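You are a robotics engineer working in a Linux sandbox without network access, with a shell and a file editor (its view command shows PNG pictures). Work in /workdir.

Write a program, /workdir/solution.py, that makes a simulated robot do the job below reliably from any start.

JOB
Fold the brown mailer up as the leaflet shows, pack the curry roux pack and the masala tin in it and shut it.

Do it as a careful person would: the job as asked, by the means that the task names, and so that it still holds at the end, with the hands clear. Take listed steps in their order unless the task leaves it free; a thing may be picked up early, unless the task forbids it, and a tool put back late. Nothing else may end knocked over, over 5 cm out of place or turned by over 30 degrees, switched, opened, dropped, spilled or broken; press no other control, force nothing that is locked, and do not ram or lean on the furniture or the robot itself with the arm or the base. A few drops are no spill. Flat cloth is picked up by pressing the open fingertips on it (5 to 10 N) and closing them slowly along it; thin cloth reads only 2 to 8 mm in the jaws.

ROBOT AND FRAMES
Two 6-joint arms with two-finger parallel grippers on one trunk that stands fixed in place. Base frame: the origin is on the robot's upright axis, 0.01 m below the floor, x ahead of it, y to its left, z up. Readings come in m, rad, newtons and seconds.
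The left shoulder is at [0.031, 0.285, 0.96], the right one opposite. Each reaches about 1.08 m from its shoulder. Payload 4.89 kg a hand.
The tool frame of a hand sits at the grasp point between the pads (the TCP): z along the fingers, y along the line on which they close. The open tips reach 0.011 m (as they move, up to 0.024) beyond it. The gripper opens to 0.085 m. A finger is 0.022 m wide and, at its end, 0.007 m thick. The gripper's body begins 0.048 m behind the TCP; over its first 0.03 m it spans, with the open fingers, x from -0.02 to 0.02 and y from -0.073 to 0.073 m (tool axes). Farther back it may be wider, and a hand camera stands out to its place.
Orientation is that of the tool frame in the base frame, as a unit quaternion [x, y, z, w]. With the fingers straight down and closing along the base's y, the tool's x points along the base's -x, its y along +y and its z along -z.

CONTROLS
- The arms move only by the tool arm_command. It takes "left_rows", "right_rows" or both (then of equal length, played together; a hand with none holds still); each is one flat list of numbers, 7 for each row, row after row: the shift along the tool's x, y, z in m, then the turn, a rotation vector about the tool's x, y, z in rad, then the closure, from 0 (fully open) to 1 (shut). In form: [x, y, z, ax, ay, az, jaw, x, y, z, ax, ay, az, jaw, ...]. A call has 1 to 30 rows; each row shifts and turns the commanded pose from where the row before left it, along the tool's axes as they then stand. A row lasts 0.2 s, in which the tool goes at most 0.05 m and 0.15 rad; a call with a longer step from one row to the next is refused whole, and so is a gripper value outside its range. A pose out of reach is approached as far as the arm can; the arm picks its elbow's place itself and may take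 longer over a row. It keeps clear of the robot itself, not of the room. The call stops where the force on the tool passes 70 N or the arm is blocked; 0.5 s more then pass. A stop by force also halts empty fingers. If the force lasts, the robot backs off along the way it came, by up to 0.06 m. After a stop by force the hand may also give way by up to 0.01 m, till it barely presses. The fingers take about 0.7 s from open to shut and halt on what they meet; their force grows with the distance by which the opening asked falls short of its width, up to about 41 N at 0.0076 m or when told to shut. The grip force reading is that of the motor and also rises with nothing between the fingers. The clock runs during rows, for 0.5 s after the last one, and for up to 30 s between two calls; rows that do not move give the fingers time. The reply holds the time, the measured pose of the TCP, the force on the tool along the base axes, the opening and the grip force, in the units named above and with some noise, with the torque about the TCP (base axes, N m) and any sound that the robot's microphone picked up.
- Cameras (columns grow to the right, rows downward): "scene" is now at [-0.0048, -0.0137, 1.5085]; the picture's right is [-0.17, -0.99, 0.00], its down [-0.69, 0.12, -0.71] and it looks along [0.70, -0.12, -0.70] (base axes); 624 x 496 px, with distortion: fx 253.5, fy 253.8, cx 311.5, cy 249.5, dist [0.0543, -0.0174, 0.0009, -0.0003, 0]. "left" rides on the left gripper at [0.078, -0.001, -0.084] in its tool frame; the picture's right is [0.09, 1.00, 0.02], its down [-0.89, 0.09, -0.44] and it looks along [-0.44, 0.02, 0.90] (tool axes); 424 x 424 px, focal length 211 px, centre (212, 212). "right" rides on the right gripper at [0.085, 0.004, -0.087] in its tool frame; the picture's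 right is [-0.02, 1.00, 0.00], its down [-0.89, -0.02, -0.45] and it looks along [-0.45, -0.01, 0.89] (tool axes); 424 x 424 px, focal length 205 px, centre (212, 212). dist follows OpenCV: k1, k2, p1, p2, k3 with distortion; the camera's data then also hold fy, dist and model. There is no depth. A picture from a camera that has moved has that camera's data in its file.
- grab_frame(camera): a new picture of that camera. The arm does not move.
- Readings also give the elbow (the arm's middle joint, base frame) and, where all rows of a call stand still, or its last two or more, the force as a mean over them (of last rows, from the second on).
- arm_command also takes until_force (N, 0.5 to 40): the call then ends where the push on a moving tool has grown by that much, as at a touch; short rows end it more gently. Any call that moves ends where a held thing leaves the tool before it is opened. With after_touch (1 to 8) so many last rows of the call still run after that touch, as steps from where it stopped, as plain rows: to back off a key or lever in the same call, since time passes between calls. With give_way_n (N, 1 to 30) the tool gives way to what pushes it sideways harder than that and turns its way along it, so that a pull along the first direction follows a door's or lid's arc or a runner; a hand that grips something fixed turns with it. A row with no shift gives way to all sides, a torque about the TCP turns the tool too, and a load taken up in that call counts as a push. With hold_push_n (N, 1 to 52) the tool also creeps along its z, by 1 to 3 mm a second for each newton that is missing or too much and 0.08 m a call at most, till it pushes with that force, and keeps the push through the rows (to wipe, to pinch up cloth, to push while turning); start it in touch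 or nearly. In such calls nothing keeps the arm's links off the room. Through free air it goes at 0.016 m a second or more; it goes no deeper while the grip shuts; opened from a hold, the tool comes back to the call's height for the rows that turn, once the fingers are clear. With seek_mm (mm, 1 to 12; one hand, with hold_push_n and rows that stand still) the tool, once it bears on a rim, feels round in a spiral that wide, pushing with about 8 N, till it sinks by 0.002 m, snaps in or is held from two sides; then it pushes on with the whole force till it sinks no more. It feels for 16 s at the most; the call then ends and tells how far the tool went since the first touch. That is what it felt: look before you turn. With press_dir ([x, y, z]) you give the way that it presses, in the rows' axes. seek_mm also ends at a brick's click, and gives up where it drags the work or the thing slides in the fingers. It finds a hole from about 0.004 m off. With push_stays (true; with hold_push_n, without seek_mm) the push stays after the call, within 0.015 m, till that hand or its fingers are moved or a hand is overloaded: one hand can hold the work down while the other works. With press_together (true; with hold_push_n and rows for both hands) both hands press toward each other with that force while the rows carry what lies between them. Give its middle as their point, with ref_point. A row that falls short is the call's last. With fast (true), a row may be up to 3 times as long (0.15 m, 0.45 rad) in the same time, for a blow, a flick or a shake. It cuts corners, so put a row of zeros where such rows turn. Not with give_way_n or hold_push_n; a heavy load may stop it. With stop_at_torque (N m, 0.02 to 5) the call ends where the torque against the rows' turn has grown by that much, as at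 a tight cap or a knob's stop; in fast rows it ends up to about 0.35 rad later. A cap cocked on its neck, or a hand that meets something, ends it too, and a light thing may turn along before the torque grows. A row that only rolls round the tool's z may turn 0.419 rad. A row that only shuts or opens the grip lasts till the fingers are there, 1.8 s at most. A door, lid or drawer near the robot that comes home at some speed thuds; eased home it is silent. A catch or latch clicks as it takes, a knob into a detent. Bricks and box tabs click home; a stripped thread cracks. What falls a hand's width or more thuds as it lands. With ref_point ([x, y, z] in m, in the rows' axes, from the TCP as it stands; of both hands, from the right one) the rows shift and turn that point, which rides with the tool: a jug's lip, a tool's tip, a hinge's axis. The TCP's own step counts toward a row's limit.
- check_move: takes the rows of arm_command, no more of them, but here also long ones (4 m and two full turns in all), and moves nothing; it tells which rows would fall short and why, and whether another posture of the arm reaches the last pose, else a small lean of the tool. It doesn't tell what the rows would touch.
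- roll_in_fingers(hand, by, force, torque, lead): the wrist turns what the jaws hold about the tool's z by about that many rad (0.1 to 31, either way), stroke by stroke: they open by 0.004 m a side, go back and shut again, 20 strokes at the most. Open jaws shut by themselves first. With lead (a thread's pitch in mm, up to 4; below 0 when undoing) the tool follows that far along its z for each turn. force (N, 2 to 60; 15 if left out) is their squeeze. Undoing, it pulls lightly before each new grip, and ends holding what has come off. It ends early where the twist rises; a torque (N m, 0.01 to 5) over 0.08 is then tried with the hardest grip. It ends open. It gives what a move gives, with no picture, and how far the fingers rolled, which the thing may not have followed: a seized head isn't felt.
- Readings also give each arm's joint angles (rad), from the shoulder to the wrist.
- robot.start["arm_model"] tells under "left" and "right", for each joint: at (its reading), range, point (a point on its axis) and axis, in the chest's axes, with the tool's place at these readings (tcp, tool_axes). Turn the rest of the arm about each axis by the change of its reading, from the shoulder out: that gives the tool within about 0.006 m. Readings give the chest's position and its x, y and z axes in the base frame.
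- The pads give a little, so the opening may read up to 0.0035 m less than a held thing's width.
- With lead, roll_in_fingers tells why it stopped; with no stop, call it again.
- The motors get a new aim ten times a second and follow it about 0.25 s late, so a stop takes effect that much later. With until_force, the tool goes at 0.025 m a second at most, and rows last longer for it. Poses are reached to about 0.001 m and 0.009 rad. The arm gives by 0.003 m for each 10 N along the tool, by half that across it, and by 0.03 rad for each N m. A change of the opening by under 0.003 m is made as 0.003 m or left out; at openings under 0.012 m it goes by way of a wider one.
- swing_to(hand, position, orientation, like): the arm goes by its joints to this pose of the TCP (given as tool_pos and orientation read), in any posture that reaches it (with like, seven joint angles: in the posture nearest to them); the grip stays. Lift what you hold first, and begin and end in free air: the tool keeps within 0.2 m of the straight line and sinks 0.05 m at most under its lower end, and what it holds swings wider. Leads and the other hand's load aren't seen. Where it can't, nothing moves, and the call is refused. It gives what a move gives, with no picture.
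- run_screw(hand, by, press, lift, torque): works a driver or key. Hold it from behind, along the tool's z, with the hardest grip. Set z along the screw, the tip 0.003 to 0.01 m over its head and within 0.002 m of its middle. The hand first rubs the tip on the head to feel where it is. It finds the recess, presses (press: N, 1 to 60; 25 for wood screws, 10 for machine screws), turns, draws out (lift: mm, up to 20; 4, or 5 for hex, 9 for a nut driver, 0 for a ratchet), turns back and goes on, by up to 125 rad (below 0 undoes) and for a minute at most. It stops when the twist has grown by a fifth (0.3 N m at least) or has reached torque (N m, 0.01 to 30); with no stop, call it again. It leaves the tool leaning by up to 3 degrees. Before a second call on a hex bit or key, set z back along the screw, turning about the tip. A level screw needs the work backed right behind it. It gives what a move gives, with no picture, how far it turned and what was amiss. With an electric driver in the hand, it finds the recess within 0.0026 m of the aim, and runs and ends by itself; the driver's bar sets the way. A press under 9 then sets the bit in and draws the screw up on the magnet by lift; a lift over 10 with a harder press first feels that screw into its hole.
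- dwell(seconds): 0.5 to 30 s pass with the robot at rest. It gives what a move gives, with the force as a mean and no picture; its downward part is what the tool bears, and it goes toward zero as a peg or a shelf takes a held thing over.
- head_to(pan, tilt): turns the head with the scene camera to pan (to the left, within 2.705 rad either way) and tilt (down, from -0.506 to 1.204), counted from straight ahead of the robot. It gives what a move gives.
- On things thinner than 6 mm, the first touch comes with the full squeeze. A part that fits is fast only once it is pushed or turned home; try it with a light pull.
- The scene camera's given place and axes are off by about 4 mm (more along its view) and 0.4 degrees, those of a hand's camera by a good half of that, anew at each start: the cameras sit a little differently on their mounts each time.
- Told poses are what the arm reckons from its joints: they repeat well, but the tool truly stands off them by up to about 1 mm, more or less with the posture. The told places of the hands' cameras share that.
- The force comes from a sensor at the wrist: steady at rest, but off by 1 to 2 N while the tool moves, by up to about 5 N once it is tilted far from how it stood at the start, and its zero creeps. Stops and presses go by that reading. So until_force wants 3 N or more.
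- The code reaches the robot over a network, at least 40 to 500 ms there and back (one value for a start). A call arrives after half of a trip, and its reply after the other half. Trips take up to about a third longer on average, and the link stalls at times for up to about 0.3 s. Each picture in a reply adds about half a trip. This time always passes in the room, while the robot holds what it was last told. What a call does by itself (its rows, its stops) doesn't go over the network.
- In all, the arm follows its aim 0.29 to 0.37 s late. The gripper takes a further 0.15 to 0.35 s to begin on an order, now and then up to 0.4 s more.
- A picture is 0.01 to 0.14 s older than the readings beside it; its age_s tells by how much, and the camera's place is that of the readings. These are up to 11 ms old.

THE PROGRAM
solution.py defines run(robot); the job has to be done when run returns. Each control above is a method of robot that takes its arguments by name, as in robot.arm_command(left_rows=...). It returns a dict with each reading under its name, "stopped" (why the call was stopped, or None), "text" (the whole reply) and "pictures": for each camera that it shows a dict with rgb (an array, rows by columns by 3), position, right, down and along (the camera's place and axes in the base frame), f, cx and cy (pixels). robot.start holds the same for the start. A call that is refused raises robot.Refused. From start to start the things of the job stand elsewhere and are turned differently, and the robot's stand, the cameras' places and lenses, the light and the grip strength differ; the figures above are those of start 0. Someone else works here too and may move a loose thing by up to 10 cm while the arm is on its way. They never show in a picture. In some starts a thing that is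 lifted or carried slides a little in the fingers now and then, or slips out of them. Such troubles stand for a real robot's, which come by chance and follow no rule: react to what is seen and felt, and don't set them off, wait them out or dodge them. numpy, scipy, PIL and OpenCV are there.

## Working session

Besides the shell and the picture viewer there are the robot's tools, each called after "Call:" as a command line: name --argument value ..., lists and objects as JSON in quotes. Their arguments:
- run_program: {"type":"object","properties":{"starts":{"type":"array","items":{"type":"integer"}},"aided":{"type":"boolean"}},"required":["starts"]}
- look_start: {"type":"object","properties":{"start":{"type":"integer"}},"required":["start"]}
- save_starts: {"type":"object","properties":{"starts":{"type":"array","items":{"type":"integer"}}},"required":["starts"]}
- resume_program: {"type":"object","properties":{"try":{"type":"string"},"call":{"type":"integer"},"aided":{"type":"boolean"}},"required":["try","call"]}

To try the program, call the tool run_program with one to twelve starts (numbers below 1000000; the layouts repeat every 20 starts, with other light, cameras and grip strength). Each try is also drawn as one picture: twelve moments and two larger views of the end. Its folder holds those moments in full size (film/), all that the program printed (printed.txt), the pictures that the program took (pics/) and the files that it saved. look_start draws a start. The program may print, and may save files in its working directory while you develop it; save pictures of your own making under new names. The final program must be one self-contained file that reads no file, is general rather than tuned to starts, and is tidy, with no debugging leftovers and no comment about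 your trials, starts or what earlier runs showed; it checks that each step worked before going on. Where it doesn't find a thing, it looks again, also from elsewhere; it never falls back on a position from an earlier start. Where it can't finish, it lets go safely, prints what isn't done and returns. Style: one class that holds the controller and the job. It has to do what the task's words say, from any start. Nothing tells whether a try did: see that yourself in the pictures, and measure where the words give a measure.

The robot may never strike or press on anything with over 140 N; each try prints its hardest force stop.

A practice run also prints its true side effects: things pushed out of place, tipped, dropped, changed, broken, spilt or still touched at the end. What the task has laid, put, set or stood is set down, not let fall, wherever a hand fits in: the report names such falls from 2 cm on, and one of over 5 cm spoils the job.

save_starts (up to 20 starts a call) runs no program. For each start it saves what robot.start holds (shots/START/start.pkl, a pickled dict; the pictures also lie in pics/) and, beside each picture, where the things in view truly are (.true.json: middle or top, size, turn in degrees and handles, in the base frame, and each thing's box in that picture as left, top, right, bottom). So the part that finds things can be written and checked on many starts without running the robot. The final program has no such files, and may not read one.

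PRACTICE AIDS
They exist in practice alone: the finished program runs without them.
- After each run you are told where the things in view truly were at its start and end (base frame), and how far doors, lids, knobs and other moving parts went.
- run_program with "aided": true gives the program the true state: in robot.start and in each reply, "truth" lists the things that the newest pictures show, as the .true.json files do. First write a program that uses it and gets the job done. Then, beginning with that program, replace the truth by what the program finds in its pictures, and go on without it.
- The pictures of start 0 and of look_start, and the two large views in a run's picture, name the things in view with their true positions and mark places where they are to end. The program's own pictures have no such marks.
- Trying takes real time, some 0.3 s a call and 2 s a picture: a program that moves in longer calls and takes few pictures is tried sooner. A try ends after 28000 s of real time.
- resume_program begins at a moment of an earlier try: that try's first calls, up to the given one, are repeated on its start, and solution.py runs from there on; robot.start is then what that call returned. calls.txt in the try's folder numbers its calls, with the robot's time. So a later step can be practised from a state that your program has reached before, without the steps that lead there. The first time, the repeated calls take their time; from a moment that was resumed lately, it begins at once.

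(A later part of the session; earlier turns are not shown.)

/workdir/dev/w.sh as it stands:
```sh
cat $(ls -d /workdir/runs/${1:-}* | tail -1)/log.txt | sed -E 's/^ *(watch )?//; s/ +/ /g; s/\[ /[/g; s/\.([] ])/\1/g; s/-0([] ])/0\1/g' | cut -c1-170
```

```bash
cd /workdir && sh dev/w.sh
```

```text
== the first side 394.9 maxF 0
399.5 hold_front 4 rfe:100 F:90 rbe:76 lfe:99 lw:8 lbe:78 B:71 #1 l[0 -1 1]g55 r[0 -1 1]g0 bro[-1 0 2 0 0]
401.7 hold_front 4 #2 l[0 -1 1]g55 r[0 -1 1]g0
405.2 hold_front 5 #3 l[-1 -1 6]g3
407.0 drag 6 #4 l[-2 -3 7]g3 bro[-1 1 2 12 0]
409.9 lift_side 6 #5 r[1 0 0]g0 bro[-1 1 2 0 0]
412.3 lift_side 7 #6 l[-1 -1 2]g3 bro[-1 6 23 0 22]
414.2 lift_side 8 #7 r[0 0 0]g0
416.6 lift_side 9 LI:6 LT:7 LO:12 #8 r[0 -1 -1]g0 l[-1 1 10]g3 bro[-1 1 2 0 0]
421.2 lift_side 11 LI:1 LT:1 LO:34 lbe:85 #9 r[1 0 0]g0
422.3 lift_side 12 #10 r[1 0 0]g0
431.4 square_back 3 B:89 lbe:88 #11 r[-1 -1 2]g0
435.0 roll_side 25 lw:31 LO:70 B:79 #12 r[-4 1 -1]g0 bro[-1 0 4 0 1]
439.0 roll_side 26 LI:17 LT:63 LO:90 lbe:95 lw:12 B:76 #13 r[1 -1 2]g0 bro[-1 1 2 0 0]
442.5 roll_side 27 LT:30 LI:6 LO:47 #14 r[1 1 1]g0
446.1 roll_side 28 LO:84 #15 r[1 1 0]g0
448.6 roll_side 29 LT:48 LO:91 #16 r[0 0 1]g0
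451.3 roll_side 30 LT:60 #17 r[1 5 18]g0
454.2 let_go 2 #18 l[0 -1 1]g40
458.2 roll_side 32 #19 l[0 -2 1]g0
459.3 roll_side 32 #20 l[-1 -2 1]g0
464.9 roll_side 33 LI:90 #21 l[1 -2 5]g0
469.4 roll_side 34 LI:114 LT:58 lfe:90 lbe:90 #22 l[21 -3 -5]g0 bro[-8 -2 2 0 0]
471.4 roll_side 35 #23 r[-11 1 20]g0 l[17 1 9]g0
474.1 roll_side 36 LT:62 #24 r[-10 3 27]g0
476.7 roll_side 37 LT:71 LI:59 lfe:108 lbe:97 B:79 #25 l[-1 -2 1]g0
478.4 roll_side 38 LT:40 lfe:99 LO:56 #26 r[1 0 -2]g0 bro[-5 0 2 0 0]
480.7 roll_side 38 LO:52 #27 r[1 0 0]g0
488.4 look 7 #28 l[-1 -1 1]g0 r[0 0 0]g0
489.5 look 7 #29 l[-1 -1 1]g0 r[0 0 0]g0
[489.5] 30 loc 508 d [-4 0] -1 err [0.8 0.3 -0.5] 0.1 LO=52/52
TROUBLE 489.5 Trouble("the crease ('outer', -1) stands at 52 degrees")
```

```bash
cd /workdir && cat dev/sim.py dev/f.sh; ls states; sed -n 1,186p dev/mock.py | cut -c1-260
```

```text
"""sim.py from_state to_state 'code' : rehearse in the mock"""
import sys,pickle,os; sys.path.insert(0,'/workdir/dev')
import build; from mock import Mock
exec(compile(build.parts()+open('/workdir/dev/harness.py').read(),'parts','exec'))
os.makedirs('/workdir/states',exist_ok=True)
r=eval(f'Mock({sys.argv[1][1:]})') if sys.argv[1][0]=='-' else pickle.load(open(f'/workdir/states/{sys.argv[1]}.pkl','rb'))
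r.start.update(r.read()); r.shots=[]; s=Aided(r); s.origin=0*W; s.true_locate(); s.angles.update({KEY[k]:t["now"] for k,t in s.truth().items() if k in KEY}); s.edge=(1000*r.edge*U,U); s.spot=s.edge[0]+90*U+s.origin*W
for h in HANDS: s.aim[h]=(r.aim[h][0]*1000,r.aim[h][1].as_matrix()); s.gap[h]=85*(1-r.aim[h][2])
s.pressing=set(r.stay)
try: exec(sys.argv[3])
finally: r.save()
if sys.argv[2]!='-': r.shots=[]; pickle.dump(r,open(f'/workdir/states/{sys.argv[2]}.pkl','wb'))
grep -v astray | sed -E 's/ [lr](inner|wall top)\|[lr]?[BF](ear|wall):[0-9]\b//g; s/ (pack\|base|tin\|pack):[0-9]\b//g' | cut -c1-330
a.pkl
a7.pkl
b.pkl
b2.pkl
b7.pkl
c.pkl
d.pkl
e.pkl
f.pkl
far_a.pkl
far_b.pkl
g.pkl
p.pkl
"""Rough rehearsal model of my own (geometry measured from pictures)."""
import numpy as np, mujoco, cv2, pickle, collections
from scipy.spatial.transform import Rotation as Rot
HANDS=('left','right')
def mir(p,s): return [(s*a,b) for a,b in p]
def rect(a,b,c,d): return [(a,c),(b,c),(b,d),(a,d)]
PAN={'base':(None,None,None,rect(-93.2,93.2,-51.6,51.6),0)}
PAN['front wall']=('base',(0,-51.6),(-1,0),rect(-89.9,89.9,-114,-51.6),180)
PAN['back wall']=('base',(0,51.6),(1,0),rect(-89.9,89.9,51.6,114.6),180)
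PAN['lid']=('back wall',(0,114.6),(1,0),rect(-82,82,114.6,214.2),164)
PAN['tuck flap']=('lid',(0,214.2),(1,0),[(-79,214.2),(79,214.2),(79,252),(73,265),(60,271),(-60,271),(-73,265),(-79,252)],158)
for n,s in(('left',-1),('right',1)):
    for w,t in(('front',-1),('back',1)):
        PAN[f'{n} {w} ear']=(w+' wall',(s*89.9,t*83.8),(0,-s),[(s*a,t*b) for a,b in[(89.9,55),(133,55),(137,59),(137,97),(112,111),(89.9,112.6)]],58)
    PAN[n+' outer wall']=('base',(s*93.2,0),(0,-s),mir(rect(93.2,156.2,-53.1,53.1),s),103)
    PAN[n+' wall top']=(n+' outer wall',(s*156.2,0),(0,-s),mir(rect(156.2,163,-49,49),s),98)
    PAN[n+' inner wall']=(n+' wall top',(s*163,0),(0,-s),mir([(163,-49),(224.2,-46),(224.2,46),(163,49)],s),98)
    PAN[n+' lid wing']=('lid',(s*82,163),(0,-s),mir([(82,117),(92,118),(105,124),(120,138),(137,160),(137,189),(82,208)],s),91)
def rest_of(t): return np.sign(t)*np.interp(abs(t),[0,10,15,56,90,130,180],[0,0,2,26,46,68,95])
def yield_of(t): return np.interp(abs(t),[0,10,20,45,75,180],[0,.2,.29,.28,.17,.17])/180
def xml(c,yaw,mu,edge):
    f=lambda *a:' '.join(f'{x/1000:.5f}' for x in a)
    meshes=[]
    def mesh(n,pts): meshes.append(f'<mesh name="{n}" vertex="{f(*np.ravel(pts))}"/>'); return f'type="mesh" mesh="{n}"'
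    def slab(k,poly):
        P=np.array(poly); lo,hi=P.min(0),P.max(0)
        if len(P)==4 and ((P==lo)|(P==hi)).all(): return f'type="box" pos="{f(*(lo+hi)/2,0)}" size="{f(*(hi-lo)/2,1.5)}"'
        return mesh(k,[(a,b,z) for a,b in poly for z in(-1.5,1.5)])
    def body(n):
        par,piv,ax,poly,L=PAN[n]
        s=f'<body name="{n}" '+(f'pos="{c[0]} {c[1]} {c[2]+.0015}" euler="0 0 {yaw}"><freejoint/>' if not par else f'><joint name="{n}" pos="{f(*piv,0)}" axis="{ax[0]} {ax[1]} 0" damping="0.004" armature="0.00005" stiffness="1" range="-90 178"/>')
        polys={n:poly}
        if not par: polys={n:rect(-84.4,84.4,-51.6,51.6),**{f'base{a}{b}':mir(rect(84.4,93.2,b*10.5,b*51.6),a) for a in(1,-1) for b in(1,-1)}}
        if 'inner' in n: polys[n+' tab']=mir(rect(222,227.5,-9,9),np.sign(piv[0]))
        for k,poly in polys.items(): s+=f'<geom name="{k}" {slab(k,poly)} density="600" friction="0.35" rgba=".75 .57 .36 1"/>'
        if 'inner' in n: s+=f'<site name="{n}" pos="{f(np.sign(piv[0])*225.8,0,0)}"/>'
        if not par: s+='<site name="left" pos="-.0864 0 0"/><site name="right" pos=".0864 0 0"/>'
        return s+''.join(body(k) for k in PAN if PAN[k][0]==n)+'</body>'
    def grip(h,bit):
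        cc=f'contype="{bit}" conaffinity="{7-bit}" friction="{mu}" rgba=".3 .3 .33 1"'
        s=f'<body name="{h}" gravcomp="1"><inertial pos="0 0 0" mass="1" diaginertia=".005 .005 .005"/>'+''.join(f'<joint name="{h}{i}" type="slide" axis="{a}" stiffness="3000" damping="110"/>' for i,a in enumerate(('1 0 0','0 1 0','0 0 1')))
        s+=f'<joint name="{h}r" type="ball" stiffness="60" damping="1.1"/><geom name="{h} body" type="cylinder" fromto="0 0 -.09 0 0 -.185" size=".0385" {cc}/><geom name="{h} wrist" type="cylinder" fromto="0 0 -.185 0 0 -.3" size=".048" {cc}/>'
        s+=f'<geom name="{h} palm" {mesh(h+"palm",[(a*x,b*y,z) for x,y,z in((20,30,-60),(21,42,-78),(32,42,-95)) for a in(1,-1) for b in(1,-1)])} {cc}/>'
        s+=f'<geom name="{h} camera" type="box" pos=".087 0 -.094" euler="0 -26 0" size=".021 .021 .012" {cc}/><geom name="{h} bracket" type="capsule" fromto=".085 0 -.105 .035 0 -.14" size=".007" {cc}/>'
        for g in(1,-1):
            n=f'{h} {"+" if g>0 else "-"}'; I='<inertial pos="0 0 0" mass=".02" diaginertia=".0005 .0005 .0005"/>'
            s+=f'<body pos="{f(0,g*13.2,-77.5)}" gravcomp="1">{I}<joint name="{n}a" axis="{g} 0 0" damping=".2" armature=".005"/><geom name="{n}link" {mesh(n+"l",[(x,g*(y+e*4.6),z-e*3.9) for x in(-18,18) for y,z in((0,0),(40,48)) for e in(1,-1)])} {cc}/>'
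            s+=f'<body pos="{f(0,g*37,44)}" gravcomp="1">{I}<joint name="{n}b" axis="{-g} 0 0" armature=".005"/><geom name="{n}pad" {mesh(n+"p",[(x,g*y,z) for x in(-11,11) for y,z in((-7.7,7),(-7.7,44.2),(-1.4,44.2),(1.5,25),(3,7))])} {cc}/>'
            s+=f'<geom name="{n}face" type="box" pos="{f(0,-g*5.8,25.5)}" size="{f(10.9,2,18.5)}" {cc}/><geom name="{n}follower" {mesh(n+"f",[(x,g*y,z) for x in(-13,13) for y,z in((-6,-3),(-7,7),(6,8),(23,-2),(22,-11))])} {cc}/></body></body>'
            s+=f'<body pos="{f(0,g*30.6,-83.5)}" gravcomp="1">{I}<joint name="{n}c" axis="{g} 0 0" armature=".001"/><geom name="{n}coupler" {mesh(n+"c",[(x,g*y,z) for x in(-13,13) for y,z in((26,-8),(36,-9),(43,46),(32,47))])} {cc}/></body>'
        return s+'</body>'
    w=body('base')+grip('left',2)+grip('right',4)
    w+=f'<body name="curry roux pack" pos=".98 .39 {c[2]+.009}" euler="0 0 70"><freejoint/><geom name="pack" type="box" size=".06 .028 .009" mass=".2" friction=".35" rgba=".8 .1 .1 1"/></body><body name="masala tin" pos=".92 -.35 {c[2]+.009}"><freejoint/><geom
    eq=''.join(f'<joint joint1="{h} {k}" joint2="{h} +a" solref=".004 1" solimp=".99 .999 .001"/>' for h in HANDS for k in('+b','+c','-a','-b','-c'))
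    eq+=''.join(f'<connect name="{h}" site1="{h}" site2="{h} inner wall" active="false" solref=".01 1"/>' for h in HANDS)
    act=''.join(f'<position joint="{h} +a" kp="70" forcerange="-4.6 4.6"/>' for h in HANDS)
    return f'<mujoco><option gravity="0 0 -2.8" timestep=".002" integrator="implicitfast" cone="elliptic" impratio="100"><flag multiccd="enable"/></option><default><geom solref=".005 1" solimp=".98 .998 .0005"/></default><asset>{"".join(meshes)}</asset><worldb
class Arm:
    def __init__(s,m):
        i=[0,1,3,4,5,6]; s.q0=np.array(m['at'])[i]; s.q=s.q0.copy(); s.P=np.array(m['point'])[i]+[0,0,.96]; s.X=np.array(m['axis'])[i]; s.lim=np.array(m['range'])[i]
        s.t=np.array(m['tcp'])+[0,0,.96]; s.T=np.array(m['tool_axes']).T
    def fk(s,q):
        R=np.eye(3); t=np.zeros(3); P=[];X=[]
        for p,x,r in zip(s.P,s.X,Rot.from_rotvec(s.X*(q-s.q0)[:,None]).as_matrix()):
            P.append(R@p+t); X.append(R@x); t=t+R@(p-r@p); R=R@r
        return R@s.t+t,R@s.T,np.array(P),np.array(X)
    def ik(s,p,R):
        for _ in range(12):
            t,T,P,X=s.fk(s.q); e=np.r_[p-t,.3*Rot.from_matrix(R@T.T).as_rotvec()]
            if np.linalg.norm(e)<3e-4: break
            J=np.r_[np.cross(X,t-P).T,.3*X.T]; s.q=np.clip(s.q+np.clip(np.linalg.solve(J.T@J+1e-4*np.eye(6),J.T@e),-.2,.2),s.lim[:,0],s.lim[:,1])
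        z=T[:,2]; w3=t-z*.242
        s.pts=np.r_[[t-z*d for d in(.11,.15,.2,.24,.27)],np.linspace(w3,P[4]+(P[4]-w3)*.3,5),np.linspace(P[4],P[3],4)]
        s.links=np.r_[np.linspace(w3,P[4],8),np.linspace(P[4],P[3],8),np.linspace(P[3],P[2],12)]
        return np.linalg.norm(e)
class Mock:
    class Refused(Exception): pass
    def __init__(s,c=(.80,0,.741),yaw=90,mu=.7,stiff=1.,keep=1.,verbose=True,edge=None):
        s.edge=edge or c[0]-.115; s.m=mujoco.MjModel.from_xml_string(xml(c,yaw,mu,s.edge)); s.d=mujoco.MjData(s.m); s.z=c[2]; s.stiff=stiff; s.keep=keep; s.verbose=verbose
        st=pickle.load(open('/workdir/shots/7/start.pkl','rb')); s.arm={h:Arm(st['arm_model'][h]) for h in HANDS}
        s.aim={h:[np.array(st[h+'_tool_pos']),Rot.from_quat(st[h+'_orientation']),0.] for h in HANDS}; s.jaw={h:0. for h in HANDS}
        s.adr={h:s.m.joint(h+'0').qposadr[0] for h in HANDS}; s.names=[n for n in PAN if n!='base']
        s.j=np.array([s.m.joint(n).id for n in s.names]); s.qa=s.m.jnt_qposadr[s.j]; s.L=np.array([PAN[n][4] for n in s.names]); s.top=np.full(16,10.); s.set=np.zeros(16); s.dt=.02
        s.stay=set(); s.touch=collections.defaultdict(float); s.warn={}; s.shots=[]; s.sound=''
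        for h in HANDS: s.put(h,*s.aim[h][:2]); s.d.qpos[s.adr[h]:s.adr[h]+7]=s.m.qpos_spring[s.adr[h]:s.adr[h]+7]
        s.gn=[s.m.geom(i).name for i in range(s.m.ngeom)]; s.own={h:s.m.body_rootid==s.m.body(h).id for h in HANDS}
        mujoco.mj_forward(s.m,s.d); s.tick(); s.start=s.read(); s.start['arm_model']=st['arm_model']
    def put(s,h,p,R): s.m.qpos_spring[s.adr[h]:s.adr[h]+7]=np.r_[p,np.roll(R.as_quat(),1)]
    def force(s,h):
        mujoco.mj_rnePostConstraint(s.m,s.d); return s.d.cfrc_ext[s.own[h],3:].sum(0)
    def tick(s):
        s.top=np.maximum(s.top,np.degrees(s.d.qpos[s.qa])); s.set=r=np.maximum(rest_of(s.top)*s.keep,s.set+np.maximum(0,.6*s.keep*np.degrees(s.d.qpos[s.qa])-s.set)*s.dt/6)
        s.m.qpos_spring[s.qa]=np.radians(r); s.m.jnt_stiffness[s.j]=s.stiff*yield_of(s.top)*s.L/np.radians(s.top-rest_of(s.top))
        for i,h in enumerate(HANDS):
            s.jaw[h]+=np.clip(s.aim[h][2]-s.jaw[h],-.028,.028); g=85*(1-s.jaw[h])-(5 if s.jaw[h]>.995 and s.gap(h)>.001 else 0)
            s.d.ctrl[i]=np.arcsin(37/57.5)-np.arcsin((37-(85-g)/2)/57.5)
            e=s.m.equality(h).id
            if not s.d.eq_active[e] and np.linalg.norm(s.d.site(h).xpos-s.d.site(h+' inner wall').xpos)<.0012: s.d.eq_active[e]=1; s.sound='click'; s.warn[h+' CLICK']=1
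        mujoco.mj_step(s.m,s.d,10)
    def note(s):
        f=np.zeros(6); now=collections.defaultdict(float)
        for i,(a,b) in enumerate(s.d.contact.geom):
            a,b=sorted((a,b))
            if a==0 and (s.gn[b] in PAN or 'base' in s.gn[b] or s.gn[b] in('pack','tin')): continue
            mujoco.mj_contactForce(s.m,s.d,i,f); now[s.gn[b]+'|'+s.gn[a]]+=f[0]
        for k,v in now.items(): s.touch[k]=max(s.touch[k],v)
    def gap(s,h): return (85-2*(37-57.5*np.sin(np.arcsin(37/57.5)-s.d.joint(h+' +a').qpos[0])))/1000
    def read(s,stopped=None):
        r={'stopped':stopped,'t':round(s.d.time,1),'text':s.sound}; s.sound=''
        for h in HANDS:
            q=s.d.qpos[s.adr[h]:s.adr[h]+7]; r[h+'_tool_pos']=q[:3].copy(); r[h+'_orientation']=np.roll(q[3:],-1); r[h+'_contact_force']=s.force(h); r[h+'_opening']=max(0,s.gap(h)); r[h+'_joint angles']=np.insert(s.arm[h].q,2,0)
        return r
    def arm_command(s,left_rows=None,right_rows=None,until_force=None,hold_push_n=None,push_stays=False,press_dir=(0,0,1)):
        rows={h:np.reshape(r,(-1,7)) for h,r in(('left',left_rows),('right',right_rows)) if r is not None}; F0={h:s.force(h) for h in rows}; stop=None
        s.stay-=set(rows)
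        for k in range(len(next(iter(rows.values())))):
            a0={h:list(s.aim[h]) for h in rows}; n=10
            for h in rows:
                r=rows[h][k]; assert np.linalg.norm(r[:3])<=.0501 and (np.linalg.norm(r[3:6])<=.1501 or np.linalg.norm(r[3:5])<1e-6)
                if until_force: n=max(n,int(np.linalg.norm(r[:3])/.025/.02))
                if not r[:6].any(): n=max(n,int(abs(r[6]-s.jaw[h])/.028)+2)
            for i in range(1,n+1):
                for h in rows:
                    r=rows[h][k]
                    if hold_push_n:
                        d=a0[h][1].apply(press_dir); a0[h][0]=a0[h][0]+d*np.clip((hold_push_n+s.force(h)@d)*.0015,-.025,.025)*.02
                    s.aim[h]=[a0[h][0]+a0[h][1].apply(r[:3])*i/n,a0[h][1]*Rot.from_rotvec(r[3:6]*i/n),r[6]]; s.put(h,*s.aim[h][:2])
                s.tick()
                if until_force and any(np.linalg.norm(s.force(h)-F0[h])>until_force for h in rows): stop='force'; break
            s.note()
            for h in HANDS:
                if h in rows or not hasattr(s.arm[h],'pts'):
                    e=s.arm[h].ik(s.aim[h][0],s.aim[h][1].as_matrix())
                    if e>.001: s.warn[h+' UNREACHED']=max(s.warn.get(h+' UNREACHED',0),round(e*1000)); s.warn[h+' q']=s.arm[h].q.round(2).tolist()
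                    Q=s.arm[h].links; lo=round(1000*np.hypot(np.maximum(0,Q[:,2]-s.z),np.maximum(0,s.edge-Q[:,0])).min())
                    if lo<110: s.warn[h+' LOW']=min(s.warn.get(h+' LOW',99),lo)
            dist=round(1000*np.linalg.norm(s.arm['left'].pts[:,None]-s.arm['right'].pts,axis=2).min()); s.warn['arms']=min(s.warn.get('arms',999),dist)
            b=s.d.body('tuck flap'); E=np.array([(u,v,0) for u,v in[(a,271) for a in range(-60,61,20)]+[(73,265),(-73,265),(79,252),(-79,252),(79,225),(-79,225)]])/1000@b.xmat.reshape(3,3).T+b.xpos
            E=np.r_[(E,*[np.array([(g*u,v,0) for u,v in((137,160),(137,189),(110,198))])/1000@b.xmat.reshape(3,3).T+b.xpos for g,n in((-1,'left'),(1,'right')) for b in[s.d.body(n+' lid wing')]])]
            g=round(1000*min(np.linalg.norm(s.arm[h].links[:,None]-E,axis=2).min() for h in HANDS)-36)
            if g<25: s.warn['lidgap']=min(s.warn.get('lidgap',99),g)
            if stop: break
        if stop:
            for h in rows: s.aim[h][0]=s.d.qpos[s.adr[h]:s.adr[h]+3].copy(); s.put(h,*s.aim[h][:2])
        if push_stays: s.stay|=set(rows)
        for _ in range(12): s.tick()
        s.note(); return s.read(stop)
    def preset(s,tops):
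        for n,t in tops.items():
            i=s.names.index(n); s.top[i]=t; s.set[i]=.595*t*s.keep; s.d.qpos[s.qa[i]]=np.radians(s.set[i])
        for _ in range(20): s.tick()
    def dwell(s,seconds):
        s.dt=seconds/25
        for _ in range(25): s.tick()
        s.dt=.02; return s.read()
    def grab_frame(s,camera):
        b=s.d.body('base'); R=b.xmat.reshape(3,3)
        T=[{'name':'brown mailer','centre':b.xpos.tolist(),'yaw':np.degrees(np.arctan2(R[1,0],R[0,0])),'tilt':round(np.degrees(np.arccos(min(1,R[2,2])))),'foot_top_z':[s.z,0]}]
        T+=[{'name':'brown mailer '+n,'centre':s.d.geom(n).xpos.tolist(),'pivot':s.d.xanchor[j].tolist(),'now':np.degrees(s.d.qpos[a])} for n,j,a in zip(s.names,s.j,s.qa)]
        T+=[{'name':n,'centre':s.d.body(n).xpos.tolist(),'size':z,'yaw':np.degrees(np.arctan2(s.d.body(n).xmat[3],s.d.body(n).xmat[0]))} for n,z in(('curry roux pack',(.12,.056,.018)),('masala tin',(.056,.056,.018)))]
        return {'truth':T,'pictures':{}}
    def report(s):
        sh=lambda k:k.replace('left ','l').replace('right ','r').replace('front ','F').replace('back ','B').replace(' wall','')
        t=' '.join(f'{sh(k)}:{v:.0f}' for k,v in sorted(s.touch.items()) if v>.3)+f' {s.warn}'; s.touch.clear(); s.warn={}; return t
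    def snap(s,tag='',az=-150,el=30,size=(400,300),span=.55):
        c=s.d.body('base').xpos+[0,0,.07]; a,e=np.radians([az,el]); n=np.array([np.cos(a)*np.cos(e),np.sin(a)*np.cos(e),np.sin(e)]); r=np.array([-np.sin(a),np.cos(a),0]); u=np.cross(n,r)
        from scipy.spatial import ConvexHull
        w,h=size; k=w/span; X,Y=np.meshgrid(np.arange(w),np.arange(h)); Z=np.full((h,w),-1e9); g=np.zeros((h,w),int); im=np.full((h,w,3),150,np.uint8); M=np.c_[r,-u,n]
        for i in range(1,s.m.ngeom):
            t=s.m.geom_type[i]; z=s.m.geom_size[i]
            if t==7: j=s.m.geom_dataid[i]; P=s.m.mesh_vert[s.m.mesh_vertadr[j]:][:s.m.mesh_vertnum[j]]
            elif t==6: P=np.array([(a,b,e) for a in(1,-1) for b in(1,-1) for e in(1,-1)])*z
            else: P=np.array([(z[0]*np.cos(a),z[0]*np.sin(a),e*z[1]) for a in np.arange(12)*np.pi/6 for e in(1,-1)])
            P=(P@s.d.geom_xmat[i].reshape(3,3).T+s.d.geom_xpos[i]-c)@M*k+[w/2,h/2,0]; H=ConvexHull(P)
            for f,q in zip(H.simplices,H.equations):
                if q[2]<.02: continue
                m=np.zeros((h,w),np.uint8); cv2.fillConvexPoly(m,np.round(P[f,:2]*16).astype(np.int32),1,8,4); yy,xx=np.nonzero(m)
                d=np.clip(-(q[0]*xx+q[1]*yy+q[3])/q[2],P[f,2].min(),P[f,2].max()); ok=d>Z[yy,xx]; yy,xx=yy[ok],xx[ok]; Z[yy,xx]=d[ok]; g[yy,xx]=i
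                im[yy,xx]=(s.m.geom_rgba[i,2::-1]*(.7+.55*abs(M@q[:3]@[-.45,-.3,.84]))*255).clip(0,255)
        im[(g!=np.roll(g,1,0))|(g!=np.roll(g,1,1))]//=2; cv2.putText(im,tag,(3,14),0,.45,(0,255,255)); s.shots.append(im)
    def save(s,cols=4):
        if s.shots:
            ims=s.shots+[0*s.shots[0]]*(-len(s.shots)%cols); cv2.imwrite('/workdir/pics/m.png',np.vstack([np.hstack(ims[k:k+cols]) for k in range(0,len(ims),cols)]))
if __name__=='__main__':
    import time
    r=Mock(); t=time.time(); print(r.arm_command(left_rows=[-.005,-.012,.006,0,0,0,1]*30,right_rows=[-.003,.003,.006,0,0,0,0]*30)); print(time.time()-t,r.report()); r.snap(); r.snap(az=180,el=5); r.save(2)
```

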